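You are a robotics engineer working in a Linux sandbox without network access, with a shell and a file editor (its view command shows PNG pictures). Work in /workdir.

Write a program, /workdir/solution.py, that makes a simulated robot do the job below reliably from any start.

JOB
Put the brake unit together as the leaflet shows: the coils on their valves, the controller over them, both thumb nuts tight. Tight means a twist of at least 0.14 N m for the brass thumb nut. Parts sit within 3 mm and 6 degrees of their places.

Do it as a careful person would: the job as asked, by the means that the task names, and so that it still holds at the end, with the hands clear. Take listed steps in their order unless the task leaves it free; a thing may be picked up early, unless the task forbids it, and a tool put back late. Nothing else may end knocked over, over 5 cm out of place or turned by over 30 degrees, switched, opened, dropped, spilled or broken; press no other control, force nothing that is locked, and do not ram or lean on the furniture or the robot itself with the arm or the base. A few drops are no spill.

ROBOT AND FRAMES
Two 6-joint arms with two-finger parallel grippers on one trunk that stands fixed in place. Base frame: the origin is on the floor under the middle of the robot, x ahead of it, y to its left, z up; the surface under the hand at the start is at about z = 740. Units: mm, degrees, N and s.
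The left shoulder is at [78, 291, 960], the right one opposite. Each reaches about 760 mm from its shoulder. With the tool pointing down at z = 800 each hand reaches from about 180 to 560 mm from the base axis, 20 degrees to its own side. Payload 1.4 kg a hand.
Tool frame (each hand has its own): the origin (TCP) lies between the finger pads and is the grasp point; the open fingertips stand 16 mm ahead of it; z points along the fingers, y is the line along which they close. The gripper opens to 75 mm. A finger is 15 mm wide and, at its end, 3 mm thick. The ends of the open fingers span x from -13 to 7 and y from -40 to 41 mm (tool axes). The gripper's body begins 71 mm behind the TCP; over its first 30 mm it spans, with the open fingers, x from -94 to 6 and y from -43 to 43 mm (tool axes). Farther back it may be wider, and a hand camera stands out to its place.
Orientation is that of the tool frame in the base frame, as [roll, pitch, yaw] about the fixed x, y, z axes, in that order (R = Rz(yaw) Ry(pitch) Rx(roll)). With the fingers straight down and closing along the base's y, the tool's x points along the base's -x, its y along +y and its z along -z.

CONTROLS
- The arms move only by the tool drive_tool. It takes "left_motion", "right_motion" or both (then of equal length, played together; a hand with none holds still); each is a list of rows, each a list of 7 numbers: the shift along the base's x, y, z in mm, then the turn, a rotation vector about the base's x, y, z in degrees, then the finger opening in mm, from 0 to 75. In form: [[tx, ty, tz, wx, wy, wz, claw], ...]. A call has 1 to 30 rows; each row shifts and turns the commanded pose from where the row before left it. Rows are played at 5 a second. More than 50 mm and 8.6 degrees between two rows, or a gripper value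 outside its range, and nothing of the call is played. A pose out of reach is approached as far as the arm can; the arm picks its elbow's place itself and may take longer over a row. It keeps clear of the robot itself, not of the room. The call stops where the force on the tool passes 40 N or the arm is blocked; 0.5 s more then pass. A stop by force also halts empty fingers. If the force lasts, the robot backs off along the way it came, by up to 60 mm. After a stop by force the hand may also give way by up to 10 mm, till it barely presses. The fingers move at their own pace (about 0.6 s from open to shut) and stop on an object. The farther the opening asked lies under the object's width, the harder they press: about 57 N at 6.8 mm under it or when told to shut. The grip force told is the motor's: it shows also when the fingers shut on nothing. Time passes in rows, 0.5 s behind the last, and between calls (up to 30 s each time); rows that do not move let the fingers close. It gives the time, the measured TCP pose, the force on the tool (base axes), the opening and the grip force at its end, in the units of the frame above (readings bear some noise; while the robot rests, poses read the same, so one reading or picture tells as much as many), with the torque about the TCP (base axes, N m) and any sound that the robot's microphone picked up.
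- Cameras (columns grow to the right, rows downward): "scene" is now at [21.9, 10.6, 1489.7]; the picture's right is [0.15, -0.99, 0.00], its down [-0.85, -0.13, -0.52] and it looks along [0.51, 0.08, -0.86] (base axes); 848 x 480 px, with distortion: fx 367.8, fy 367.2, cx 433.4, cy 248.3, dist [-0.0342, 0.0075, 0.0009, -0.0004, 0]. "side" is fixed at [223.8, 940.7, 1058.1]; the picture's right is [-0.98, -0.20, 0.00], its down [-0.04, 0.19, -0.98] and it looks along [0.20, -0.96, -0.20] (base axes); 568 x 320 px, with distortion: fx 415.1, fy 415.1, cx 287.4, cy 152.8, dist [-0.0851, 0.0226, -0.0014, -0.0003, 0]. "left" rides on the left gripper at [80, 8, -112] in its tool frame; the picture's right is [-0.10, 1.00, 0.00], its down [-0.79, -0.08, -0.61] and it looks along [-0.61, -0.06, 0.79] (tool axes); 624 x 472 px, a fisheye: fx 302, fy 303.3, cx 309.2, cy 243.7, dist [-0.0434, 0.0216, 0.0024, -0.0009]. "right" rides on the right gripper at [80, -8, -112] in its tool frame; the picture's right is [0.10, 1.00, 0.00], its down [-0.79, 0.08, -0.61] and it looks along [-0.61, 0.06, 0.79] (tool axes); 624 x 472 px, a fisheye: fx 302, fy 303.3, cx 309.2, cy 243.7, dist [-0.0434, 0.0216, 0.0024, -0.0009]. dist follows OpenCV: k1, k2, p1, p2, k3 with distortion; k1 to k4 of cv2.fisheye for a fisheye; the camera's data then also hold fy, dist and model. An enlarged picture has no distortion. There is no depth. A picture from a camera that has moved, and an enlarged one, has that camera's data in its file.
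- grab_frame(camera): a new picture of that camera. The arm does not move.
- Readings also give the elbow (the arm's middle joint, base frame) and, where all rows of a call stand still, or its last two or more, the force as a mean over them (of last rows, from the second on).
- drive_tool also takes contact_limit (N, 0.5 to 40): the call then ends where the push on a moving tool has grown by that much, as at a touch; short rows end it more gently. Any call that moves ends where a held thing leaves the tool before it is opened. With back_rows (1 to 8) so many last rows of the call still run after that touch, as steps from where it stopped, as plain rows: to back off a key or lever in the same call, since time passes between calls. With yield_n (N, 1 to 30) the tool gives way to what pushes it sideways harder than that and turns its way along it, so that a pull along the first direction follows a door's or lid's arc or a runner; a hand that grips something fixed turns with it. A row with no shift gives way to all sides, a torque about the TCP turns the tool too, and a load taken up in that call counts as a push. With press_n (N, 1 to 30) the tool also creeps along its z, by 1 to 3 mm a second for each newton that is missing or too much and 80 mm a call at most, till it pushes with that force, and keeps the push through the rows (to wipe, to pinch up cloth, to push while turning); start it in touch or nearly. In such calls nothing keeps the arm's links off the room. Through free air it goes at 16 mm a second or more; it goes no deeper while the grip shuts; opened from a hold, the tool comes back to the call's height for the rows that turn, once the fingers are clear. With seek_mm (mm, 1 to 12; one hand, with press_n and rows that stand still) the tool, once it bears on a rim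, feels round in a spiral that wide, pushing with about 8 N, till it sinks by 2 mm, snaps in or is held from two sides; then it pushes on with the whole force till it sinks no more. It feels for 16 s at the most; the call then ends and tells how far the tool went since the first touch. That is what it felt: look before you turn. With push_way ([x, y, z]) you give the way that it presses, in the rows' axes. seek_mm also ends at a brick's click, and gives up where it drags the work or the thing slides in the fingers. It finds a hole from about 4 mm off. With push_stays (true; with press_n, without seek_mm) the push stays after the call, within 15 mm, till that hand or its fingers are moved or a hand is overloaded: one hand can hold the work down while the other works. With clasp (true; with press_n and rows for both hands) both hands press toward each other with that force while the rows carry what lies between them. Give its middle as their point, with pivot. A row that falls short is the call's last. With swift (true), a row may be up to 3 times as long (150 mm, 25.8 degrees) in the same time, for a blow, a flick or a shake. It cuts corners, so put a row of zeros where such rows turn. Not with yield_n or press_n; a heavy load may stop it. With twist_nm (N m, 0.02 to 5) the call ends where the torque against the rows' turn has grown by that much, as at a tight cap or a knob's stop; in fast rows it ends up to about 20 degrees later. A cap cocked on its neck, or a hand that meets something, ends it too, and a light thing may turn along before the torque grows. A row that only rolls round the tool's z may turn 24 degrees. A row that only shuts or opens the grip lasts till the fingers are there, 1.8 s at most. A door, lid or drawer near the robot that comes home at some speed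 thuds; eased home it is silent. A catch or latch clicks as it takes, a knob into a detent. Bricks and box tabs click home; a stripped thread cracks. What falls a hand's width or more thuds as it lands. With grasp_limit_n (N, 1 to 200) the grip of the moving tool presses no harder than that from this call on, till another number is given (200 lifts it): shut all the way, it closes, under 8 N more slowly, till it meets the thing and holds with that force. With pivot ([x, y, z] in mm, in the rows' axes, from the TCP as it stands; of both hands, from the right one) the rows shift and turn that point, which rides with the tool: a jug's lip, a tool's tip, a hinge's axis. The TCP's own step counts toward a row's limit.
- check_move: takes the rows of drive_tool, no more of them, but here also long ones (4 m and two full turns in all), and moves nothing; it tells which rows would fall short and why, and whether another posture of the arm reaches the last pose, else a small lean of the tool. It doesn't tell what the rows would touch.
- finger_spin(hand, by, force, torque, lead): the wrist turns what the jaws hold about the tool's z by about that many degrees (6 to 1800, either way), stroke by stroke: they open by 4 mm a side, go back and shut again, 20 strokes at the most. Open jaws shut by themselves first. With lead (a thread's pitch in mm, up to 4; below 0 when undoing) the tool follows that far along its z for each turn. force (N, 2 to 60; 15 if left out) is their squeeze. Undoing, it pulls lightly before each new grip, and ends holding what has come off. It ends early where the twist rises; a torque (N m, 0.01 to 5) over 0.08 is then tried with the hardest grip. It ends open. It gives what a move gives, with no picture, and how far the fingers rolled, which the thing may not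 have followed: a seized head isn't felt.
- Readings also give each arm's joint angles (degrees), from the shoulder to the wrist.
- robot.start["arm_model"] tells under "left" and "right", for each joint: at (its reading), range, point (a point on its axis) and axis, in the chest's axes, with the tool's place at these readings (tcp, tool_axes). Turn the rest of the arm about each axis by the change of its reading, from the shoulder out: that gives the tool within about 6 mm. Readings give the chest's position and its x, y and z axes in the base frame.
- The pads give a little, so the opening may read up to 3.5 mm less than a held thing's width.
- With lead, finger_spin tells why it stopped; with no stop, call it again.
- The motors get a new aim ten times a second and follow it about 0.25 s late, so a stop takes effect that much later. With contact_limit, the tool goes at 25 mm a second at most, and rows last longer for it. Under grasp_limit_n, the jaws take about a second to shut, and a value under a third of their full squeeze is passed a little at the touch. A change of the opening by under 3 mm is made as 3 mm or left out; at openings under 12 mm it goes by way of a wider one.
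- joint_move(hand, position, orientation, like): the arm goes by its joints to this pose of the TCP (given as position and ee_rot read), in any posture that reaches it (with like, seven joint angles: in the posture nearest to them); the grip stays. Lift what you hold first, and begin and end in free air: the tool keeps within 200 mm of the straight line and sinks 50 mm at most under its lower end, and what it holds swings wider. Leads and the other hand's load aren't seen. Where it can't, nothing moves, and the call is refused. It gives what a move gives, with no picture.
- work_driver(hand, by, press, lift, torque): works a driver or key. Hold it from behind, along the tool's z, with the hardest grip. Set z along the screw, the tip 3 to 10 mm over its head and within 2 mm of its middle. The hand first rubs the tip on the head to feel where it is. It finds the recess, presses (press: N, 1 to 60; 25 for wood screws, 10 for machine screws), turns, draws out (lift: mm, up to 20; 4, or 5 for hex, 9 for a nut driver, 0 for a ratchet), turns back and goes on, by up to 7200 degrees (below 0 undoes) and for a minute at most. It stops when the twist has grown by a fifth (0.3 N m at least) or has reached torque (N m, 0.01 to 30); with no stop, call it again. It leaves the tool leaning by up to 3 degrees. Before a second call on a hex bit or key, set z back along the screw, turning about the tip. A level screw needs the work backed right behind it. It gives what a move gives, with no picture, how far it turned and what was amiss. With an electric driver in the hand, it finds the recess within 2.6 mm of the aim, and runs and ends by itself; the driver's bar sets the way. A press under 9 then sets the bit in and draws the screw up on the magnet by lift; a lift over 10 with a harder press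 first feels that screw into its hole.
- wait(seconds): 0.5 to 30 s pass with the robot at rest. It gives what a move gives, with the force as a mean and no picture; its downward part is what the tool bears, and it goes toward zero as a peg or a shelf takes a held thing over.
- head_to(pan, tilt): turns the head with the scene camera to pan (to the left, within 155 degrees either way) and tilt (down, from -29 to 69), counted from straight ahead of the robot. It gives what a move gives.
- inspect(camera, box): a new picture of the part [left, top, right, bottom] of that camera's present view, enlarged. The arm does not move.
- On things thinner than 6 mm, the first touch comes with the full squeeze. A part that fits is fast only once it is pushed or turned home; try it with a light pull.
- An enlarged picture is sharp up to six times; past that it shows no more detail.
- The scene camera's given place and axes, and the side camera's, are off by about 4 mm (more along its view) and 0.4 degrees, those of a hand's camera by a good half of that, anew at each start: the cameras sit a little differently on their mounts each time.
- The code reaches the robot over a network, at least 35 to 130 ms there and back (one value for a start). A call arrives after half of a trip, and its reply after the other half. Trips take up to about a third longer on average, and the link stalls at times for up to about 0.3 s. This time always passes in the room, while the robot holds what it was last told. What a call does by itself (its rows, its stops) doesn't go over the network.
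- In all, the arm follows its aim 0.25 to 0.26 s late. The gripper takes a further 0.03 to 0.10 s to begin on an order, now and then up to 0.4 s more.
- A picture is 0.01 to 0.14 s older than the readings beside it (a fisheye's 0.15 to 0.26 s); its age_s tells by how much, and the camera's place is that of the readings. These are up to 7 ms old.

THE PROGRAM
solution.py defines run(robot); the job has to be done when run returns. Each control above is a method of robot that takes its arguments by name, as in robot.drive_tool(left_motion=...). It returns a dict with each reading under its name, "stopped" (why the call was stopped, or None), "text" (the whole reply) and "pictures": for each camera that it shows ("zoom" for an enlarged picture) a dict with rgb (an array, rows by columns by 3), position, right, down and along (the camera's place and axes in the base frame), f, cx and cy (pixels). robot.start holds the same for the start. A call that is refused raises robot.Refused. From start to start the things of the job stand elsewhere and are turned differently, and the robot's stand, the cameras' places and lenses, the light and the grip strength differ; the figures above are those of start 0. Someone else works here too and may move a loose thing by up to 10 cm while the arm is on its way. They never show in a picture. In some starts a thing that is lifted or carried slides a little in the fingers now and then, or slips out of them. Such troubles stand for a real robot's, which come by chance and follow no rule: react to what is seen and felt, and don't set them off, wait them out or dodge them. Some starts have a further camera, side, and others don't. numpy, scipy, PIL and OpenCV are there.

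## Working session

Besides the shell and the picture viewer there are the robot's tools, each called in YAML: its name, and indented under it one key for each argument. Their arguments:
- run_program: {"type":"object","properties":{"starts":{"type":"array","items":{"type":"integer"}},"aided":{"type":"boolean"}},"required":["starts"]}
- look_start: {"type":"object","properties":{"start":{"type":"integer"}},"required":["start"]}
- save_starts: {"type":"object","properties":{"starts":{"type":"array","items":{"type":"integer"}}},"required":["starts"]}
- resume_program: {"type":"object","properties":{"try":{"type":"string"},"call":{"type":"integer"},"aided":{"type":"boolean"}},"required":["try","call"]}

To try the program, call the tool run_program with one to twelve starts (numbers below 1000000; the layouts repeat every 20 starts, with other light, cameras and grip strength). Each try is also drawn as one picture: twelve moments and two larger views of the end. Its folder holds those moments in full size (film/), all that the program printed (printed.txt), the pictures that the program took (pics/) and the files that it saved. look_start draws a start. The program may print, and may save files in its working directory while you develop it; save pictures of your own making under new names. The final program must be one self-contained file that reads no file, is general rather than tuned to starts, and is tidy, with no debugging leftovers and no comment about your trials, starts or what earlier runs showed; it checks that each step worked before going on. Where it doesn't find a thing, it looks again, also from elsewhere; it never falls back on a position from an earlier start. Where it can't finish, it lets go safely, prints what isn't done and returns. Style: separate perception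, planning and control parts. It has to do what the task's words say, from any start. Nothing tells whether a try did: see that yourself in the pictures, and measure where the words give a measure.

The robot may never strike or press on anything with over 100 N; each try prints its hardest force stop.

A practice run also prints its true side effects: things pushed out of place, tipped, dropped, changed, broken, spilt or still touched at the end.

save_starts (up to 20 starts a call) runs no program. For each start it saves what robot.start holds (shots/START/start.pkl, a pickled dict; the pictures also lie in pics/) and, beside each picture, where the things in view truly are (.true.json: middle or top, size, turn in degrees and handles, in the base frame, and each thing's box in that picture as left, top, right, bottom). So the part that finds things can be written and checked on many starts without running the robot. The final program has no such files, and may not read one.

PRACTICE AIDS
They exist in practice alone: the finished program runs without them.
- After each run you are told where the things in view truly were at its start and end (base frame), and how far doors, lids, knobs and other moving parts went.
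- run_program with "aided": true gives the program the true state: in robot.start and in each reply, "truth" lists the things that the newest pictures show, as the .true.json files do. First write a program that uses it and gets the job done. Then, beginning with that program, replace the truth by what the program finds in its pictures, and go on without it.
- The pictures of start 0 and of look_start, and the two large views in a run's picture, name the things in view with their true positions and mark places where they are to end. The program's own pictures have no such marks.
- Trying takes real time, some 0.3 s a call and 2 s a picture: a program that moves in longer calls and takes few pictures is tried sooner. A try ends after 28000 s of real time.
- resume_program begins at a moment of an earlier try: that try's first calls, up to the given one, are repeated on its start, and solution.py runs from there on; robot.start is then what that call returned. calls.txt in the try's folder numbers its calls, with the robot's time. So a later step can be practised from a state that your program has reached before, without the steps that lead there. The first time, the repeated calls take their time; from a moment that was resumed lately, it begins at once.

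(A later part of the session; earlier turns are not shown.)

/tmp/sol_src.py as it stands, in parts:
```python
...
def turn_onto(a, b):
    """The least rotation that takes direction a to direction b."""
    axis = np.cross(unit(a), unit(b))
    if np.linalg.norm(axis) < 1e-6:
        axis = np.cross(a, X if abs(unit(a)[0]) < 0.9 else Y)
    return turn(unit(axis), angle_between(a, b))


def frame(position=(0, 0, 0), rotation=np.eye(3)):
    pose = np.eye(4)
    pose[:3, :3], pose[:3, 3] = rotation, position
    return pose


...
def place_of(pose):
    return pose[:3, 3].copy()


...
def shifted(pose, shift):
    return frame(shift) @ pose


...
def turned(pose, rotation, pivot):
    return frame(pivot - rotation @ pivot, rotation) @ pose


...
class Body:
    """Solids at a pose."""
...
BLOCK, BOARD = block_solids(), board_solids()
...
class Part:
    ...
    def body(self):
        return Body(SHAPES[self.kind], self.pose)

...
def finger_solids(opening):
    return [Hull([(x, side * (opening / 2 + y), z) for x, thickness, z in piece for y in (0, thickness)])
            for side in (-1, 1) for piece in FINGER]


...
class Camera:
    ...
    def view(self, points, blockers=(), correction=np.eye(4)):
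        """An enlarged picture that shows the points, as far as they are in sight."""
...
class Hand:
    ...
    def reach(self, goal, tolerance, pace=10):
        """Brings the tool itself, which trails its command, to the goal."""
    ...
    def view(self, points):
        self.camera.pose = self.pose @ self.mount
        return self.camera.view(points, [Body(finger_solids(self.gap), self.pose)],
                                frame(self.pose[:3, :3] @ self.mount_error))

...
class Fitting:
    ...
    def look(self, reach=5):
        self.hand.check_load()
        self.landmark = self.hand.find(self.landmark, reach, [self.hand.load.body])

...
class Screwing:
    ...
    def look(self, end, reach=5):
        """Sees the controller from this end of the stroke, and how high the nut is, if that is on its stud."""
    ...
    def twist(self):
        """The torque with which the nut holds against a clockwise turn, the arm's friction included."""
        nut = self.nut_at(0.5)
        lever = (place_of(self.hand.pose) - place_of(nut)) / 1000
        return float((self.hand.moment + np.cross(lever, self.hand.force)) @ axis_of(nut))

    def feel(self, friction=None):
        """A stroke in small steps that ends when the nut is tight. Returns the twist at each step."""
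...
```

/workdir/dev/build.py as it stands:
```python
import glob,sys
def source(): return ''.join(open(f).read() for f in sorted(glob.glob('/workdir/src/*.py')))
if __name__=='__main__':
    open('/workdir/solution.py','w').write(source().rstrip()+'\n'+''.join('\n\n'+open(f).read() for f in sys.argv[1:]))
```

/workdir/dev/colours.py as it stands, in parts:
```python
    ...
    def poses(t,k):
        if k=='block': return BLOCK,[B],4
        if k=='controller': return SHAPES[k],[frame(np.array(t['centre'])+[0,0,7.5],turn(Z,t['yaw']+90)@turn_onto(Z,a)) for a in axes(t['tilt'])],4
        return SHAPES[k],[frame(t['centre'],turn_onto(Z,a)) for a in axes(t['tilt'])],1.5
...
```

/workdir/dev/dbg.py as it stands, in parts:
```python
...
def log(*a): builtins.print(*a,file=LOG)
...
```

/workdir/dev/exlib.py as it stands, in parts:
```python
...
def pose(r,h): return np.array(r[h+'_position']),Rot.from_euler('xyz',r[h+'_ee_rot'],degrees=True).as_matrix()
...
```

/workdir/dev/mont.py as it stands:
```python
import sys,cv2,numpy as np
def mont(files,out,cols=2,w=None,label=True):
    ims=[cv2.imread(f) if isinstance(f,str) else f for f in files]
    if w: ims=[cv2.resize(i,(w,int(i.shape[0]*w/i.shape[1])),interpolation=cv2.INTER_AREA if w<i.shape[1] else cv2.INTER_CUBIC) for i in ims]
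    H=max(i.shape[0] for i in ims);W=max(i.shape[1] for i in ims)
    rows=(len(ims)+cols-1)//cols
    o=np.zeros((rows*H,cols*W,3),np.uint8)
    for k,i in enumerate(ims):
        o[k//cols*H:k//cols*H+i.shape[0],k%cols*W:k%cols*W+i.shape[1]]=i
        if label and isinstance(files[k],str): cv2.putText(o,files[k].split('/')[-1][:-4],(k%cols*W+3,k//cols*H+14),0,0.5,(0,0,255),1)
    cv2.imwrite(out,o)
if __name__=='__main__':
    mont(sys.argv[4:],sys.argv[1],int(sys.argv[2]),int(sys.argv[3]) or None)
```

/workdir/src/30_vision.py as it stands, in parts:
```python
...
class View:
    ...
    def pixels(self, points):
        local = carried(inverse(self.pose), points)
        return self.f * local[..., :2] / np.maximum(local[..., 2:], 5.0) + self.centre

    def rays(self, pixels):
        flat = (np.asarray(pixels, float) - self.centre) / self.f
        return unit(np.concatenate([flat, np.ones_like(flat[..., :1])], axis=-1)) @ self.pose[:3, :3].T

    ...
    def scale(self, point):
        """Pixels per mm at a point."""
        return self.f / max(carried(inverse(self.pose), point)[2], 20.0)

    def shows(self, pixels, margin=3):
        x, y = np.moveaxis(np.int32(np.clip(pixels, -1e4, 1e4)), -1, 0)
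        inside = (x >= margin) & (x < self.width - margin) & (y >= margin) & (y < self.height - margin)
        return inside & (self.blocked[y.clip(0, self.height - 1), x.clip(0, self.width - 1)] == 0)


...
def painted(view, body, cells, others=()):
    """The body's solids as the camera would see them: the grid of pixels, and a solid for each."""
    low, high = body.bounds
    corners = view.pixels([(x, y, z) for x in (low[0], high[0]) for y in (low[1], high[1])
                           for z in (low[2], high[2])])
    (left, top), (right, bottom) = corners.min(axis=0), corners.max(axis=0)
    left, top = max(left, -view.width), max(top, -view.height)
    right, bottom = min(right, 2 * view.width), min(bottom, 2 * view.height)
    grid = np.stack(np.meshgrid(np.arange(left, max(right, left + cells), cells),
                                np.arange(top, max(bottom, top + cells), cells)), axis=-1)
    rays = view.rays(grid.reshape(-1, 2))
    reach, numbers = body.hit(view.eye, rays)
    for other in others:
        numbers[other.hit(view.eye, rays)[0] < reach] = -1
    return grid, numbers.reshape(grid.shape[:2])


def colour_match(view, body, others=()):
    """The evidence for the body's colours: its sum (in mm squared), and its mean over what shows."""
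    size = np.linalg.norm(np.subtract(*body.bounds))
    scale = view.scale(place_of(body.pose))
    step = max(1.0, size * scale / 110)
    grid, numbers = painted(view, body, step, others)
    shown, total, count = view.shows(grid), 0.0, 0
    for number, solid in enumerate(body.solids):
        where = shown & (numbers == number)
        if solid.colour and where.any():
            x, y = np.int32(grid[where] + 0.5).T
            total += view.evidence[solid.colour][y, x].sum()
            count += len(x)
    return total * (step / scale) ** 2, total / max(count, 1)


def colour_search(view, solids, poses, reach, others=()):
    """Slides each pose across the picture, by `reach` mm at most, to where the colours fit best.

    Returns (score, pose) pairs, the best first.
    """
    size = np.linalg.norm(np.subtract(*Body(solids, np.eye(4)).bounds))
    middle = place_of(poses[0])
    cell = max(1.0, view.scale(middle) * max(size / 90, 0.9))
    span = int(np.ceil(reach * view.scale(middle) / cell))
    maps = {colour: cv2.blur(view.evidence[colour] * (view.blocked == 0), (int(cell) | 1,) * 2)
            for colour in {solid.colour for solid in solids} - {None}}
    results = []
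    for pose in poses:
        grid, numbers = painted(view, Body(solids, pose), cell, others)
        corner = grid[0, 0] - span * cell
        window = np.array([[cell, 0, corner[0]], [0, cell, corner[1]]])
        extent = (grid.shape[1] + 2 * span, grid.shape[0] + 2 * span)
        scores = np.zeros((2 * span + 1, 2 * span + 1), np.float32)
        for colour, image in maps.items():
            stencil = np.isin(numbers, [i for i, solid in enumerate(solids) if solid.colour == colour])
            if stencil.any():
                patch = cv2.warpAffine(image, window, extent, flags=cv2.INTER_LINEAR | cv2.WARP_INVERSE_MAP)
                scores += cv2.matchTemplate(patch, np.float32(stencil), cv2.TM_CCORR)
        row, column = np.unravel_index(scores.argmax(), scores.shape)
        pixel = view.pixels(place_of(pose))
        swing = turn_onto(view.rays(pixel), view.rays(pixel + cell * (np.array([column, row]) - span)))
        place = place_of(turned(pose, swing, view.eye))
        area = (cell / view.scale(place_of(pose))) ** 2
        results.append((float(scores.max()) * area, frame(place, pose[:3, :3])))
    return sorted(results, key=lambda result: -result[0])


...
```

View /workdir/view/a.png

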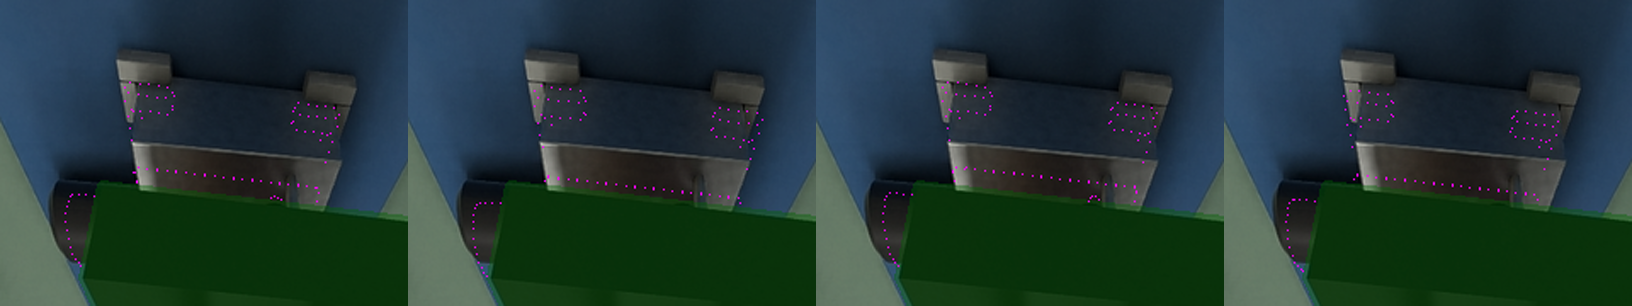

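```bash
cd /workdir && python3 - <<'EOF'
def sub(path,a,b,n=1):
    s=open(path).read();assert s.count(a)>=1,(path,a);open(path,'w').write(s.replace(a,b,n))
sub('src/30_vision.py','''    """The body's solids as the camera would see them: the grid of pixels, and a solid for each."""''',
'''    """The body as the camera would see it: a grid of pixels, a solid for each, and the middle of what shows."""''')
sub('src/30_vision.py','''    return grid, numbers.reshape(grid.shape[:2])
''','''    shown = numbers >= 0
    middle = view.eye + reach[shown] @ rays[shown] / shown.sum() if shown.any() else place_of(body.pose)
    return grid, numbers.reshape(grid.shape[:2]), middle
''')
sub('src/30_vision.py','''    grid, numbers = painted(view, body, step, others)''','''    grid, numbers, _ = painted(view, body, step, others)''')
sub('src/30_vision.py','''    middle = place_of(poses[0])
    cell = max(1.0, view.scale(middle) * max(size / 90, 0.9))
    span = int(np.ceil(reach * view.scale(middle) / cell))
''','''    scale = view.scale(place_of(poses[0]))
    cell = max(1.0, scale * max(size / 90, 0.9))
    span = int(np.ceil(reach * scale / cell))
''')
sub('src/30_vision.py','''        grid, numbers = painted(view, Body(solids, pose), cell, others)''','''        grid, numbers, middle = painted(view, Body(solids, pose), cell, others)''')
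sub('src/30_vision.py','''        pixel = view.pixels(place_of(pose))
        swing = turn_onto(view.rays(pixel), view.rays(pixel + cell * (np.array([column, row]) - span)))
        place = place_of(turned(pose, swing, view.eye))
        area = (cell / view.scale(place_of(pose))) ** 2
        results.append((float(scores.max()) * area, frame(place, pose[:3, :3])))
''','''        ray = view.rays(view.pixels(middle) + cell * (np.array([column, row]) - span))
        shift = view.eye + ray * np.linalg.norm(middle - view.eye) - middle
        results.append((float(scores.max()) * (cell / view.scale(middle)) ** 2, shifted(pose, shift)))
''')
EOF
python3 /tmp/a.py | tail -20
```

```text
asis
10513 [  4.09  33.38 -12.65] 0.58 [ 5.23 29.18 -7.05] [ 1.8  -2.72 -0.48]
10115 [ 0.93 26.33 -1.19] 0.86 [ 1.62 19.96  7.16] [ 1.84 -3.19 -0.91]
9658 [-1.72 24.33 -2.44] 0.86 [ 1.63 19.96  7.18] [ 1.84 -3.19 -0.91]
9415 [ -1.88  32.96 -13.05] 0.63 [ -3.14  29.83 -10.26] [ 0.22 -0.58  1.63]
notop
8329 [  4.09  33.38 -12.65] 0.51 [ 5.67 28.56 -4.81] [ 1.37 -3.43 -1.88]
8318 [ 0.93 26.33 -1.19] 0.85 [ 1.62 19.97  7.17] [ 1.83 -3.21 -0.91]
7974 [-1.72 24.33 -2.44] 0.85 [ 1.62 19.98  7.14] [ 1.81 -3.2  -0.91]
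7363 [  1.11  33.18 -12.87] 0.55 [ 3.31 27.79 -6.13] [ 0.56 -0.31  1.77]
noboard
4556 [  3.69  33.68 -11.16] 0.57 [ 4.87 29.23 -6.85] [ 2.11 -1.65  0.1 ]
4070 [  1.04  33.53 -11.42] 0.58 [ 2.79 27.88 -6.15] [0.81 2.24 3.2 ]
3462 [ 6.25 35.56 -9.68] 0.45 [ 7.57 29.22 -0.65] [ 6.26  7.36 -0.77]
3209 [ 3.48 26.58  0.67] 0.86 [ 1.63 19.96  7.17] [ 1.84 -3.19 -0.91]
neither
2400 [ 6.27 35.54 -9.69] 0.32 [  5.77  35.24 -10.84] [-4.55 -3.18 -1.55]
1937 [  1.04  33.53 -11.42] 0.53 [ 3.34 29.13 -8.14] [-0.99 -1.67  1.48]
1780 [ 8.86 37.41 -8.14] 0.38 [10.15 36.44 -6.34] [-0.96 -4.4  -6.37]
1470 [ 0.83 28.09  1.61] 0.42 [ 1.73 27.16  1.87] [-3.77 -3.1  -0.82]
```

View /workdir/view/a.png

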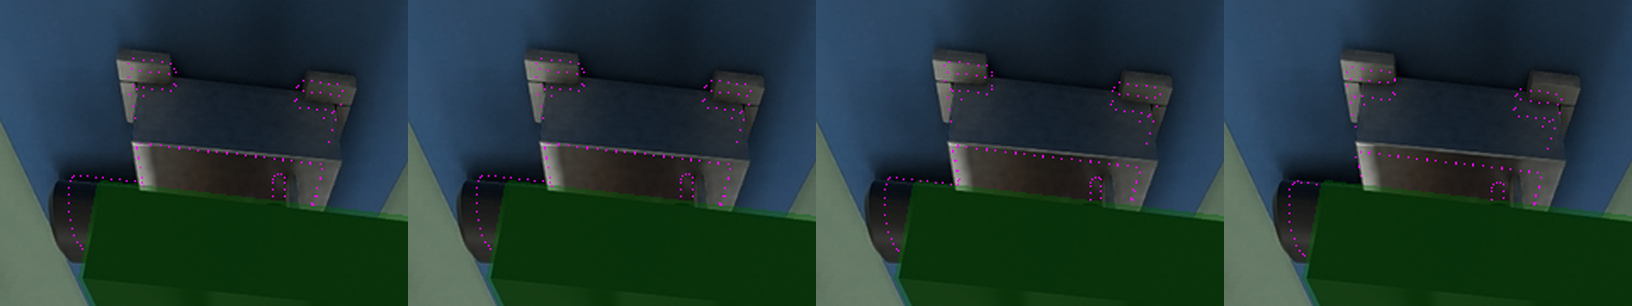

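```bash
cd /workdir && cat > dev/ed.py <<'EOF'
def sub(path,a,b,n=1):
    path=next(p for p in __import__('glob').glob('/workdir/src/*.py')+__import__('glob').glob('/workdir/dev/*.py') if path in p)
    s=open(path).read();assert s.count(a)>=1,(path,a);assert n!=1 or s.count(a)==1,('many',path,a);open(path,'w').write(s.replace(a,b))
EOF
cd dev && python3 - <<'EOF'
from ed import sub
sub('30_vision',"""    'white': (0.04,""","""    'metal': (0.00, (0.02, -0.05, 4.60), (0.04, -0.01, 0.06, 0.00, 0.00, 0.55)),
    'white': (0.04,""")
sub('20_kit',"(-45.5, -37.3), 'grey')","(-45.5, -37.3), 'metal')",2)
sub('20_kit',"(-0.4, 0), 'grey')","(-0.4, 0), 'metal')")
sub('70_hand','''    def view(self, points):
        self.camera.pose = self.pose @ self.mount
        return self.camera.view(points, [Body(finger_solids(self.gap), self.pose)],
''','''    def view(self, points, blockers=()):
        self.camera.pose = self.pose @ self.mount
        return self.camera.view(points, [Body(finger_solids(self.gap), self.pose), *blockers],
''')
sub('70_hand','''place_of(body.pose), reach + 7))''','''place_of(body.pose), reach + 7), others)''')
sub('80_skills','self.look(28)','self.look(FIRST_SEARCH)')
sub('80_skills','self.look(1, 28)','self.look(1, FIRST_SEARCH)')
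sub('80_skills','''TIGHT_TWIST, LEAST_TWIST = 0.26, 0.19  # read from the motors, so well over the 0.14 N m asked for
''','''FIRST_SEARCH = 36  # how far from its expected place a hand's camera may find the block
TIGHT_TWIST, LEAST_TWIST = 0.28, 0.19  # read from the motors, so well over the 0.14 N m asked for
''')
sub('80_skills','''            ran = self.swing(first, last)
            twists.append(self.twist() - (friction[i] if friction else 0))
            if friction and (twists[-1] >= TIGHT_TWIST or not ran):
                break
''','''            ran = self.swing(first, last)
            twists.append(self.twist() - (friction[i] if friction else 0))
            if friction and (steady_peak(twists) >= TIGHT_TWIST or twists[-1] > 1.6 * TIGHT_TWIST or not ran):
                break
''')
sub('80_skills','''len(twists) / len(friction), max(twists)''','''len(twists) / len(friction), steady_peak(twists)''')
sub('80_skills','''            ran = self.swing(0, 1, rest=1)
''','''            self.swing(0, 1, rest=1)
''')
sub('80_skills','''class Screwing:
''','''def steady_peak(twists):
    """The highest twist that two readings in a row bear out; a single one is too noisy."""
    return float(np.convolve(twists, [0.5, 0.5]).max())


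class Screwing:
''')
sub('80_skills','''        friction = self.feel()
''','''        friction = list(np.convolve(np.pad(self.feel(), 2, 'reflect'), np.full(5, 0.2), 'valid'))
''')
sub('dbg','''b.pose) for b in view.blockers]''','''b.pose) for b in view.blockers[:1]]''')
EOF
cd .. && python3 dev/build.py dev/dbg.py && python3 -c "import solution" && rm -f log.txt && python3 dev/t_survey.py 2>&1 | tail -12 | cut -c1-200
```

```text
     blue [326.0, 76.0, 751.0] [ 0.93 -4.74 10.56] tilt 0/0 -90/145
48 13s 17 pics; block [489.91   8.12 786.89] 0.1 filled 0 lacking [0, 0, 0, 0]
     controller [625.0, -165.0, 772.0] [-5.51 -1.83 -6.98] tilt 7/6 -183/177
     yellow [446.0, 134.0, 759.0] [-4.89 -2.02 -8.04] tilt 0/0 -90/41
     nut [464.0, -188.0, 755.0] [-3.8  -2.55 -8.09] tilt 0/0 -89/-118
     yellow [512.0, -96.0, 759.0] [-4.2  -2.29 -8.  ] tilt 1/0 -90/104
     yellow [466.0, 268.0, 759.0] [-5.4  -2.28 -8.05] tilt 0/0 -90/140
     blue [550.0, 269.0, 759.0] [-5.44 -2.25 -8.04] tilt 0/0 -90/70
     blue [667.0, 189.0, 751.0] [-6.69 -2.49 -7.02] tilt 0/0 -90/-168
     blue [513.0, 338.0, 751.0] [-6.49 -3.27 -7.05] tilt 0/0 -90/71
49 14s 17 pics; block [-0.24  5.81  3.86] -0.1 filled 0 lacking [0, 0, 0, 0]
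50 33s 33 pics; block [ 0.64 -1.68  7.79] 0.3 filled 0 lacking [0, 0, 0, 0]
```

```bash
cd /workdir
python3 dev/t_survey.py 2>&1 | grep -E '^[0-9]+ ' | cut -c1-120
```

```text
41 12s 17 pics; block [1.82 1.74 4.59] 0.1 filled 0 lacking [0, 0, 0, 0]
42 12s 17 pics; block [ 6.68 -3.08 -6.31] -0.0 filled 0 lacking [0, 0, 0, 0]
43 15s 18 pics; block [ 0.25 -3.25 -3.44] -0.1 filled 0 lacking [0, 0, 0, 0]
44 13s 17 pics; block [2.99 8.8  3.83] 0.3 filled 0 lacking [0, 0, 0, 0]
45 13s 17 pics; block [-12.22   5.27   0.22] 0.1 filled 0 lacking [0, 0, 0, 0]
46 14s 18 pics; block [2.98 4.96 1.14] -0.4 filled 0 lacking [0, 0, 0, 0]
47 13s 17 pics; block [ 1.85 -5.2  10.49] -0.2 filled 0 lacking [0, 0, 0, 0]
48 12s 17 pics; block [489.91   8.12 786.89] 0.1 filled 0 lacking [0, 0, 0, 0]
49 13s 17 pics; block [-0.24  5.81  3.86] -0.1 filled 0 lacking [0, 0, 0, 0]
50 33s 33 pics; block [ 0.64 -1.68  7.79] 0.3 filled 0 lacking [0, 0, 0, 0]
```

run_program:
  starts: [62,66,67,61]

```text
start 62: the program ran to its end; ended at 1291 s after 976 calls; force stops 0; side effects: none; picture: runs/019_start62/film.png
truly, at the start (base frame, mm): yellow valve coil middle [613.0, 276.0, 759.0], turned 81.0 degrees; yellow valve coil middle [459.0, 451.0, 751.0], turned 150.0 degrees; yellow valve coil middle [514.0, 414.0, 751.0], turned 18.0 degrees; blue valve coil middle [471.0, 211.0, 759.0], turned 6.0 degrees; blue valve coil middle [581.0, 230.0, 759.0], turned -116.0 degrees; blue valve coil middle [372.0, 354.0, 750.0], turned 81.0 degrees; brake controller middle [592.0, -51.0, 772.0], turned -58.0 degrees; brass thumb nut middle [440.0, -258.0, 747.0], turned -31.0 degrees; brass thumb nut middle [330.0, -139.0, 747.0], turned 167.0 degrees; brake valve block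 middle [522.0, 110.0, 791.0], turned -90.0 degrees; short blue kit board middle [505.0, 110.0, 748.0], turned -90.0 degrees
truly, at the end (base frame, mm): yellow valve coil middle [515.0, 80.0, 805.0], turned 23.0 degrees; yellow valve coil middle [515.0, 110.0, 805.0], turned 85.0 degrees; yellow valve coil middle [515.0, 140.0, 805.0], turned 54.0 degrees; blue valve coil middle [474.0, 81.0, 805.0], turned -144.0 degrees; blue valve coil middle [475.0, 111.0, 805.0], turned -149.0 degrees; blue valve coil middle [475.0, 141.0, 805.0], turned -51.0 degrees; brake controller middle [496.0, 111.0, 818.0], turned -90.0 degrees; brass thumb nut middle [470.0, 59.0, 833.0], turned 54.0 degrees; brass thumb nut middle [528.0, 163.0, 833.0], turned -68.0 degrees
Trying again: the left hand does not see what it came for.
Trying again: the left hand does not see what it came for.
Trying again: the left hand does not see what it came for.
The brake unit is assembled, and both nuts are tight.

start 66: the program ran to its end; ended at 1698 s after 1206 calls; force stops 0; side effects: none; picture: runs/019_start66/film.png
truly, at the start (base frame, mm): yellow valve coil middle [648.0, 16.0, 751.0], turned -126.0 degrees; yellow valve coil middle [383.0, 98.0, 754.0], turned -158.0 degrees; yellow valve coil middle [541.0, 227.0, 751.0], turned 143.0 degrees; blue valve coil middle [381.0, 15.0, 754.0], turned -141.0 degrees; blue valve coil middle [638.0, 88.0, 750.0], turned 90.0 degrees; blue valve coil middle [438.0, 157.0, 759.0], turned -7.0 degrees; brake controller middle [576.0, -302.0, 772.0], turned -114.0 degrees; brass thumb nut middle [447.0, -418.0, 747.0], turned 33.0 degrees; brass thumb nut middle [387.0, -229.0, 749.0], turned -63.0 degrees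; brake valve block middle [522.0, -90.0, 791.0], turned -90.0 degrees; short blue kit board middle [505.0, -90.0, 748.0], turned -90.0 degrees
truly, at the end (base frame, mm): yellow valve coil middle [515.0, -120.0, 805.0], turned -108.0 degrees; yellow valve coil middle [516.0, -59.0, 805.0], turned 159.0 degrees; yellow valve coil middle [515.0, -89.0, 805.0], turned 101.0 degrees; blue valve coil middle [475.0, -89.0, 805.0], turned -114.0 degrees; blue valve coil middle [476.0, -59.0, 805.0], turned 11.0 degrees; blue valve coil middle [475.0, -119.0, 805.0], turned -67.0 degrees; brake controller middle [496.0, -89.0, 818.0], turned -90.0 degrees; brass thumb nut middle [528.0, -38.0, 833.0], turned 110.0 degrees; brass thumb nut middle [470.0, -141.0, 833.0], turned 24.0 degrees; return label middle [500.0, 660.0, 815.0], turned -90.0 degrees; label feeder middle [526.0, 660.0, 777.0], turned -90.0 degrees; brake valve block middle [522.0, -89.0, 791.0], turned -90.0 degrees
Trying again: the yellow coil slipped out of the fingers.
Trying again: the left hand does not see what it came for.
Trying again: the right hand does not see what it came for.
The brake unit is assembled, and both nuts are tight.

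start 67: the program ran to its end; ended at 1373 s after 1013 calls; force stops 0; side effects: none; picture: runs/019_start67/film.png
truly, at the start (base frame, mm): yellow valve coil middle [571.0, 201.0, 759.0], turned -164.0 degrees; yellow valve coil middle [549.0, 340.0, 751.0], turned 54.0 degrees; yellow valve coil middle [446.0, 318.0, 750.0], turned -179.0 degrees; blue valve coil middle [326.0, 76.0, 751.0], turned 145.0 degrees; blue valve coil middle [663.0, -53.0, 751.0], turned 152.0 degrees; blue valve coil middle [511.0, 237.0, 759.0], turned -90.0 degrees; brake controller middle [507.0, -170.0, 772.0], turned 149.0 degrees; brass thumb nut middle [269.0, -180.0, 747.0], turned -148.0 degrees; brass thumb nut middle [386.0, -152.0, 749.0], turned -8.0 degrees; brake valve block middle [522.0, 10.0, 791.0], turned -90.0 degrees; short blue kit board middle [505.0, 10.0, 748.0], turned -90.0 degrees; return label middle [500.0, 760.0, 815.0], turned -90.0 degrees; label feeder middle [526.0, 760.0, 777.0], turned -90.0 degrees
truly, at the end (base frame, mm): yellow valve coil middle [515.0, -20.0, 805.0], turned 150.0 degrees; yellow valve coil middle [515.0, 10.0, 805.0], turned 8.0 degrees; yellow valve coil middle [516.0, 40.0, 805.0], turned -18.0 degrees; blue valve coil middle [475.0, 10.0, 805.0], turned 134.0 degrees; blue valve coil middle [475.0, 40.0, 805.0], turned -159.0 degrees; blue valve coil middle [475.0, -20.0, 805.0], turned 180.0 degrees; brake controller middle [495.0, 9.0, 818.0], turned -90.0 degrees; brass thumb nut middle [528.0, 62.0, 833.0], turned -48.0 degrees; brass thumb nut middle [470.0, -42.0, 833.0], turned 90.0 degrees; return label middle [500.0, 760.0, 815.0], turned -90.0 degrees
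Trying again: the left hand does not see what it came for.
The brake unit is assembled, and both nuts are tight.

start 61: the program ran to its end; ended at 1150 s after 843 calls; force stops 0; side effects: none; picture: runs/019_start61/film.png
truly, at the start (base frame, mm): yellow valve coil middle [582.0, 207.0, 759.0], turned 6.0 degrees; yellow valve coil middle [552.0, 434.0, 751.0], turned 84.0 degrees; yellow valve coil middle [478.0, 427.0, 751.0], turned -98.0 degrees; blue valve coil middle [396.0, 261.0, 759.0], turned -96.0 degrees; blue valve coil middle [677.0, 320.0, 751.0], turned 118.0 degrees; blue valve coil middle [407.0, 370.0, 759.0], turned -87.0 degrees; brake controller middle [619.0, -66.0, 772.0], turned 79.0 degrees; brass thumb nut middle [478.0, -60.0, 755.0], turned -115.0 degrees; brass thumb nut middle [404.0, -164.0, 755.0], turned 95.0 degrees; brake valve block middle [522.0, 110.0, 791.0], turned -90.0 degrees; short blue kit board middle [505.0, 110.0, 748.0], turned -90.0 degrees; blue t-shirt middle [658.0, -391.0, 784.0], its own corners (two of the hem, then the upper outer ends) [[650.0, -298.0, 743.0], [677.0, -402.0, 742.0], [529.0, -311.0, 752.0], [717.0, -323.0, 741.0]], the middle of its top edge [626.0, -502.0, 744.0], 12% lying open
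truly, at the end (base frame, mm): yellow valve coil middle [515.0, 141.0, 805.0], turned 61.0 degrees; yellow valve coil middle [515.0, 111.0, 805.0], turned 21.0 degrees; yellow valve coil middle [515.0, 81.0, 805.0], turned -175.0 degrees; blue valve coil middle [475.0, 81.0, 805.0], turned 170.0 degrees; blue valve coil middle [475.0, 141.0, 805.0], turned 69.0 degrees; blue valve coil middle [476.0, 111.0, 805.0], turned -121.0 degrees; brake controller middle [495.0, 111.0, 818.0], turned -90.0 degrees; brass thumb nut middle [528.0, 162.0, 833.0], turned -48.0 degrees; brass thumb nut middle [470.0, 59.0, 833.0], turned 140.0 degrees
The brake unit is assembled, and both nuts are tight.
```

```bash
cd /workdir
cat > dev/dg.sh <<'EOF'
#!/bin/bash
# digest of run folders
for d in "$@"; do echo "#### $d"; grep -nE '^(== PLAN|== END|!!|mount)|NOT OK|TWISTS' $d/log.txt | sed -E 's/ +/ /g' | cut -c1-${W:-150}; grep -nE '#[0-9]+ ' $d/log.txt | awk '$6<0.68' | sed -E 's/ +/ /g' | cut -c1-120; done
EOF
chmod +x dev/dg.sh; dev/dg.sh runs/019_start62 runs/019_start66
```

```text
#### runs/019_start62
4:mount left [-0.3 -1.9 -0.1]
8:mount right [ 3.2 -0.5 -0.5]
11:== PLAN 1s cost 0.1 yellow left tilt 18 w 22 [462.9 452.7 748. ] 1 -> [516.4 111.5 801.8] 0 SEAT
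58:== PLAN 0s cost 0.5 yellow left tilt 24 w 22 [616.9 277.9 755.1] 1 -> [516.3 81.5 801.8] 0 SEAT
98:== PLAN 0s cost 0.9 yellow left tilt 12 w 22 [518.1 415.7 748. ] 1 -> [516.5 141.5 801.8] 0 SEAT
102:!! Trying again: the left hand does not see what it came for.
108:== PLAN 0s cost 1.1 yellow left tilt 24 w 22 [586.4 489. 748. ] 1 -> [516.5 141.5 801.8] 0 SEAT
145:== PLAN 1s cost 0.1 blue left tilt 18 w 22 [584.5 231.9 755. ] 1 -> [476.4 111.7 801.8] 0 SEAT
190:== PLAN 1s cost 1.1 blue left tilt 6 w 22 [474.1 213.1 755. ] 1 -> [476.3 81.7 801.8] 0 SEAT
227:== PLAN 2s cost 14.7 blue left tilt -54 w 22 [375.2 356. 748. ] 90 -> [285. 105. 751.3] 24 RELAY
256:== PLAN 1s cost 12.2 blue left tilt 66 w 22 [315.6 111.1 748. ] 90 -> [345. 35. 750.6] 18 RELAY
289:== PLAN 0s cost 0.2 blue left tilt 12 w 22 [352.5 43.5 748. ] 1 -> [476.5 141.7 801.8] 0 SEAT
333:== PLAN 0s cost 5.2 controller right tilt 48 w 48 [592.4 -49.1 776.4] 0 -> [496.4 111.6 822.8] 0 SEAT
385:== PLAN 1s cost 1.9 nut left tilt 18 w 25 [ 330.1 -135.5 743.9] 1 -> [529.6 163.5 829.8] 0 SEAT
420:== PLAN 0s cost 4.1 nut left tilt 18 w 25 [529.6 163.5 829.8] 0 angle 120
575: TWISTS [ 6 5 -1 4 2 2 7 3 2 5 5 2 -1 4 3 -2 5 5 4 7 5 6 3 2]
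602: TWISTS [ 2 4 7 4 -1 1 -1 -3 1 -1 1 -3 -3 3 2 -4 4 -3 -2 -3 -6 3 -4 -3]
633: TWISTS [ 2 5 2 4 5 3 6 2 4 3 3 2 0 5 4 3 5 4 0 0 4 1 4 12]
649: TWISTS [ 13 13 24 22 21 7 -10 21 55]
655:== PLAN 1s cost 4.9 nut right tilt 30 w 25 [ 439.2 -253.8 743.8] 1 -> [471.2 59.7 829.8] 0 SEAT
689:== PLAN 0s cost 3.9 nut left tilt 12 w 25 [471.2 59.7 829.8] 0 angle 120
693:!! Trying again: the left hand does not see what it came for.
699:== PLAN 1s cost 3.9 nut left tilt 12 w 25 [471.2 59.7 829.8] 0 angle 120
709:!! Trying again: the left hand does not see what it came for.
715:== PLAN 1s cost 4.6 nut left tilt 12 w 25 [471.2 59.7 829.8] 0 angle 100
903: TWISTS [ 6 2 3 1 3 3 3 4 2 6 -1 3 2 4 7 6 0 2 2 0]
926: TWISTS [-3 -5 -4 4 6 1 4 5 -6 3 -1 -1 5 0 2 0 2 1 6 2]
953: TWISTS [-2 -4 1 3 4 3 1 1 4 2 2 -3 1 -1 2 -1 3 1 3 5]
974: TWISTS [ 1 0 -3 1 1 -1 3 4 12 13 19 21 23 60]
980:!! The brake unit is assembled, and both nuts are tight.
981:== END real 942
100: #26 yellow r28 sup 0.01 col -3.0 doubt 2.51 d [-10.7 31.2 19.8] rot [-1.6 -0.8 -0. ] 0.3s
101: #27 yellow r38 sup 0.02 col -3.0 doubt 6.32 d [-13.7 41.9 26.2] rot [-18.2 4.6 -0.8] 0.2s
261: #69 blue r6 sup 0.54 col 2.6 doubt 0.18 d [-1.5 -2. -0.5] rot [ 0.1 -1.7 0.1] 0.3s
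264: #71 blue r6 sup 0.50 col 2.7 doubt 0.14 d [ 1. 0.7 -1.3] rot [ 0.1 -2.6 0.2] 0.3s
269: #73 blue r5 sup 0.53 col 2.6 doubt 0.19 d [ 1. -0.5 -0.3] rot [ 0.1 -3.1 0.4] 0.3s
273: #75 blue r5 sup 0.52 col 2.4 doubt 0.19 d [ 0.2 -0.4 0.2] rot [-3.2 -1.2 0.2] 0.3s
691: #169 controller r36 sup 0.49 col 1.8 doubt 0.31 d [ -7.7 -4. -10.1] rot [0.7 2.8 3.9] 1.3s
692: #170 controller r46 sup 0.48 col 1.8 doubt 0.34 d [ -8.7 -3.4 -17.6] rot [-3. -0.8 3.9] 1.3s
701: #171 controller r36 sup 0.60 col 1.9 doubt 0.28 d [-7.6 -4.1 -8.7] rot [-0.4 6.5 3.8] 1.6s
702: #172 controller r46 sup 0.49 col 1.7 doubt 0.42 d [ -2. -12.8 -16.1] rot [-1.5 -4.2 4. ] 1.2s
703: #173 nut r5 sup 0.45 col 2.2 doubt 0.30 d [-1.2 -2.9 9.8] rot [-10.7 -6.3 0.8] 0.3s
707: #175 controller r5 sup 0.44 col 1.8 doubt 0.20 d [ 0.4 -2. 9. ] rot [-4.4 -4. 1.1] 0.4s
708: #176 controller r15 sup 0.50 col 1.8 doubt 0.19 d [-0.1 -1.9 4.8] rot [-1.5 -1.4 0.4] 1.4s
#### runs/019_start66
4:mount left [-1. -0.1 0.7]
8:mount right [-3.6 0.8 3.8]
11:== PLAN 1s cost 0.7 yellow left tilt 36 w 22 [539.7 227.2 754.1] 1 -> [510.8 -89.4 808. ] 0 SEAT
59:== PLAN 1s cost 0.8 yellow right tilt 12 w 22 [380.4 99.7 757.8] 27 -> [ 510.6 -119.4 808. ] 0 SEAT
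72: r travel<arrive c97 t115 [430.1 28.5 866. ] lag [0. 0. 0.] [0. 0. 0.] F [0.3 0.8 0.9] M [-4. 1. -1.] gap 0.0 37.6 NOT OK stopped in row 7 (right h
73:!! Trying again: the yellow coil slipped out of the fingers.
79:== PLAN 0s cost 2.6 yellow left tilt 42 w 22 [644.5 15.9 754.2] 1 -> [ 510.6 -119.4 808. ] 0 SEAT
97:!! Trying again: the left hand does not see what it came for.
120:== PLAN 1s cost 0.2 yellow right tilt 12 w 22 [349.9 102. 754. ] 0 -> [ 510.6 -119.4 808. ] 0 SEAT
158:== PLAN 2s cost 22.4 yellow left tilt -126 w 22 [451.6 53.8 761.1] 180 -> [315. 140. 755.6] 99 RELAY
192:== PLAN 3s cost 15.8 yellow left tilt -60 w 22 [314.2 148.2 754.1] 90 -> [285. 105. 757.5] 24 RELAY
224:== PLAN 1s cost 0.2 yellow right tilt 18 w 22 [286.2 108.7 754. ] 0 -> [511. -59.4 808. ] 0 SEAT
263:== PLAN 1s cost 0.4 blue right tilt 12 w 22 [378.6 16.5 757.6] 25 -> [470.8 -89.1 808. ] 0 SEAT
304:== PLAN 0s cost 1.4 blue left tilt 36 w 22 [436.6 158.4 761.1] 1 -> [ 470.6 -119.1 808. ] 0 SEAT
351:== PLAN 0s cost 22.0 blue left tilt 126 w 22 [634.8 87.1 754.2] 90 -> [345. 70. 754.1] 90 RELAY
387:== PLAN 3s cost 12.9 blue left tilt 72 w 22 [344.8 78.7 754.1] 90 -> [345. 35. 757.5] 24 RELAY
420:== PLAN 0s cost 0.1 blue right tilt 12 w 22 [342.4 35.3 754. ] 0 -> [471. -59.1 808. ] 0 SEAT
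467:== PLAN 0s cost 1.5 controller right tilt 24 w 24 [ 570.4 -301.5 782.3] 0 -> [490.8 -89.3 829. ] 0 SEAT
532:== PLAN 1s cost 4.4 nut right tilt 30 w 25 [ 439.9 -416.3 750. ] 0 -> [524.2 -37.5 836. ] 0 SEAT
553:!! Trying again: the right hand does not see what it came for.
575:== PLAN 1s cost 5.4 nut right tilt 30 w 25 [ 339.7 -112.2 750. ] 0 -> [524.2 -37.5 836. ] 0 SEAT
612:== PLAN 0s cost 6.7 nut right tilt 30 w 25 [524.2 -37.5 836. ] 0 angle 80
811: TWISTS [10 9 5 5 5 3 2 6 9 2 6 6 6 4 3 9]
830: TWISTS [-3 0 2 1 -2 1 1 1 3 2 1 -2 2 -2 3 1]
853: TWISTS [-5 -5 -1 -1 1 2 2 4 1 0 3 1 2 2 4 -2]
876: TWISTS [-4 -3 -3 -1 1 -1 0 0 -2 -2 1 1 3 -6 3 2]
899: TWISTS [-2 -1 0 -2 2 1 4 2 1 3 0 -7 5 -2 6 7]
913: TWISTS [ 2 5 13 13 23 25 47]
919:== PLAN 1s cost 1.8 nut right tilt 12 w 25 [ 381.5 -227.1 751.6] 17 -> [ 465.5 -141.1 836. ] 0 SEAT
958:== PLAN 0s cost 3.9 nut right tilt 6 w 25 [ 465.5 -141.1 836. ] 0 angle 120
1112: TWISTS [ 0 2 5 5 3 1 0 8 4 -1 4 0 4 3 2 -3 1 3 -3 1 -3 6 0 3]
1139: TWISTS [ 2 2 0 2 4 1 3 4 0 3 8 2 4 9 7 5 6 5 4 1 2 5 2 -1]
1170: TWISTS [ 3 3 5 1 6 -2 2 -2 4 4 3 7 2 8 2 3 2 2 4 4 3 4 2 3]
1189: TWISTS [-1 -1 2 8 13 16 4 -7 17 23 32 63]
1195:!! The brake unit is assembled, and both nuts are tight.
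1196:== END real 1173
95: #24 block r36 sup 0.47 col 1.5 doubt 0.30 d [ 5.1 -8.4 -7.4] rot [-1.2 2.5 0.1] 5.2s
96: #25 block r46 sup 0.47 col 1.5 doubt 0.27 d [ 5.1 -8.7 -7.5] rot [-1.9 1.9 -0.1] 5.0s
359: #86 blue r6 sup 0.65 col 2.1 doubt 0.12 d [-0.5 -1. 1.2] rot [-0. -0.2 -0.2] 0.4s
360: #87 blue r16 sup 0.65 col 2.1 doubt 0.12 d [-0.5 -1. 1.2] rot [-0. -0.2 -0.2] 0.8s
398: #95 blue r5 sup 0.55 col 2.0 doubt 0.17 d [ 0.4 -0.7 -0.2] rot [-1.2 -2.2 -0.1] 0.4s
551: #134 controller r14 sup 0.51 col 2.3 doubt 0.22 d [-1.1 4.4 -1.6] rot [2.1 0.4 0.3] 1.7s
552: #135 controller r24 sup 0.49 col 2.3 doubt 0.21 d [ 0.6 6.4 -3.9] rot [ 2.8 -1.9 -1.3] 1.5s
```

```bash
cd /workdir; dev/dg.sh runs/019_start67 runs/019_start61 | grep -v PLAN; python3 dev/mont.py view/a.png 4 470 runs/019_start62/o{069,169,171,175}.jpg runs/019_start66/o{024,095,133,134}.jpg
```

```text
#### runs/019_start67
4:mount left [-0.5 1.1 1.2]
8:mount right [-1.1 2.2 2.2]
172:!! Trying again: the left hand does not see what it came for.
612: TWISTS [3 6 8 3 3 6 7 7 4 3 5 5 2 3 4 6 2 6 5 3]
635: TWISTS [-6 -3 -1 3 4 0 1 -2 0 4 1 0 6 2 -1 3 2 3 4 4]
662: TWISTS [-2 2 -1 -1 5 1 -3 3 -1 -1 2 2 -2 9 -3 2 0 3 7 2]
690: TWISTS [-6 -1 2 -4 -1 -3 -2 -2 -1 1 3 4 -3 7 -1 0 1 -2 3 2]
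718: TWISTS [-4 0 -1 -5 -3 -2 1 1 0 -2 2 3 3 2 3 3 4 2 1 -3]
744: TWISTS [-6 0 6 -2 2 2 2 2 0 1 2 3 3 11 14 18 16 24 50]
959: TWISTS [ 5 2 2 3 0 1 2 0 3 0 5 3 1 3 -1 3 2 5 4 2 3 0 3 2]
988: TWISTS [ 5 4 2 -4 3 2 2 3 2 2 6 0 0 2 4 3 2 -2 3 0 3 2 2 -1]
1019: TWISTS [ 3 3 5 5 2 4 9 5 2 5 1 2 1 4 2 4 5 3 3 0 4 6 11 15]
1033: TWISTS [16 18 8 -7 20 23 38]
1039:!! The brake unit is assembled, and both nuts are tight.
1040:== END real 1010
170: #45 blue r6 sup 0.00 col -3.0 doubt 10.75 d [ -2. -6.7 -11.3] rot [ 0.7 -2.4 0. ] 0.3s
171: #46 blue r16 sup 0.00 col -3.0 doubt 11.39 d [ 8.4 12.4 22.5] rot [ 0.3 -0.7 0.1] 0.4s
297: #77 blue r6 sup 0.54 col 2.0 doubt 0.13 d [ 1.4 4.1 -1.1] rot [-0.9 2. -0.1] 0.5s
298: #78 blue r16 sup 0.65 col 1.9 doubt 0.09 d [-0.6 3.4 -0.2] rot [ 0.1 0.1 -0.2] 1.3s
309: #81 blue r5 sup 0.64 col 2.5 doubt 0.11 d [ 1.1 2.6 -0.7] rot [-1.5 0.7 0. ] 0.7s
310: #82 blue r15 sup 0.65 col 2.5 doubt 0.11 d [ 1.1 2.6 -0.7] rot [-1.5 0.7 -0.2] 1.1s
315: #84 blue r5 sup 0.64 col 2.5 doubt 0.12 d [ 0.1 -0.1 -0.2] rot [-0.3 0.1 -0. ] 0.3s
316: #85 blue r15 sup 0.65 col 2.5 doubt 0.11 d [ 0.1 -0. -0.2] rot [-0.2 0. -0.7] 1.0s
323: #88 blue r5 sup 0.63 col 2.5 doubt 0.12 d [-0.3 -0. -0.1] rot [-0.2 -0. -0. ] 0.4s
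324: #89 blue r15 sup 0.64 col 2.5 doubt 0.12 d [-0.3 -0. -0.1] rot [-0.2 -0. -0.6] 1.2s
330: #92 blue r5 sup 0.64 col 2.4 doubt 0.12 d [ 0.2 0.1 -0.1] rot [ 0.1 -0. 0. ] 0.4s
331: #93 blue r15 sup 0.64 col 2.5 doubt 0.12 d [ 0.2 0. -0.1] rot [0.1 0. 0.2] 0.7s
337: #96 blue r5 sup 0.59 col 2.2 doubt 0.15 d [ 0.1 -0.4 0. ] rot [-0.5 0.2 -0. ] 0.4s
338: #97 blue r15 sup 0.59 col 2.2 doubt 0.15 d [ 0.1 -0.4 0. ] rot [-0.5 0.2 -0. ] 1.0s
#### runs/019_start61
4:mount left [-2.4 0.3 1.8]
8:mount right [ 2.6 3. -1. ]
515: TWISTS [5 5 4 7 3 3 2 4 6 4 4 4 5 1 5 5 5 1 2 8 3 2 0 4]
542: TWISTS [-3 1 2 2 2 2 -1 -1 0 2 2 5 3 4 2 3 4 -2 3 5 3 -1 3 8]
573: TWISTS [ 3 4 2 1 3 2 4 2 1 -1 2 0 4 4 1 4 0 0 1 3 13 10 21 19]
585: TWISTS [13 -8 18 21 59]
779: TWISTS [2 2 2 2 3 3 2 3 4 3 3 3 4 0 5 1 1 3 7 3 2 2 1 6]
806: TWISTS [ 1 -2 1 0 -1 0 2 -2 3 0 -1 3 1 3 2 1 -5 -1 -5 -4 0 4 -3 -2]
837: TWISTS [ 4 7 3 3 1 1 4 3 6 6 8 8 6 11 10 11 9 9 6 10 16 13 9 16]
855: TWISTS [ 2 3 14 13 21 25 29 43]
861:!! The brake unit is assembled, and both nuts are tight.
862:== END real 829
19: #4 yellow r6 sup 0.66 col 2.6 doubt 0.11 d [ 0.3 -1.4 0.3] rot [ 0.1 -0. -0. ] 0.5s
20: #5 yellow r16 sup 0.66 col 2.6 doubt 0.11 d [ 0.2 -1.4 0.4] rot [ 0.1 0. -0.6] 1.0s
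58: #17 yellow r6 sup 0.65 col 2.5 doubt 0.12 d [-0.6 -1.2 -0.1] rot [-0.1 0.2 0. ] 0.3s
59: #18 yellow r16 sup 0.65 col 2.5 doubt 0.12 d [-0.6 -1.2 -0.1] rot [-0.1 0.2 0. ] 1.2s
139: #40 blue r6 sup 0.67 col 2.1 doubt 0.12 d [ 0.2 -1.4 0.3] rot [-0.1 0.2 0. ] 0.4s
140: #41 blue r16 sup 0.67 col 2.1 doubt 0.11 d [ 0.2 -1.4 0.3] rot [-0.1 0.2 -0.5] 1.1s
```

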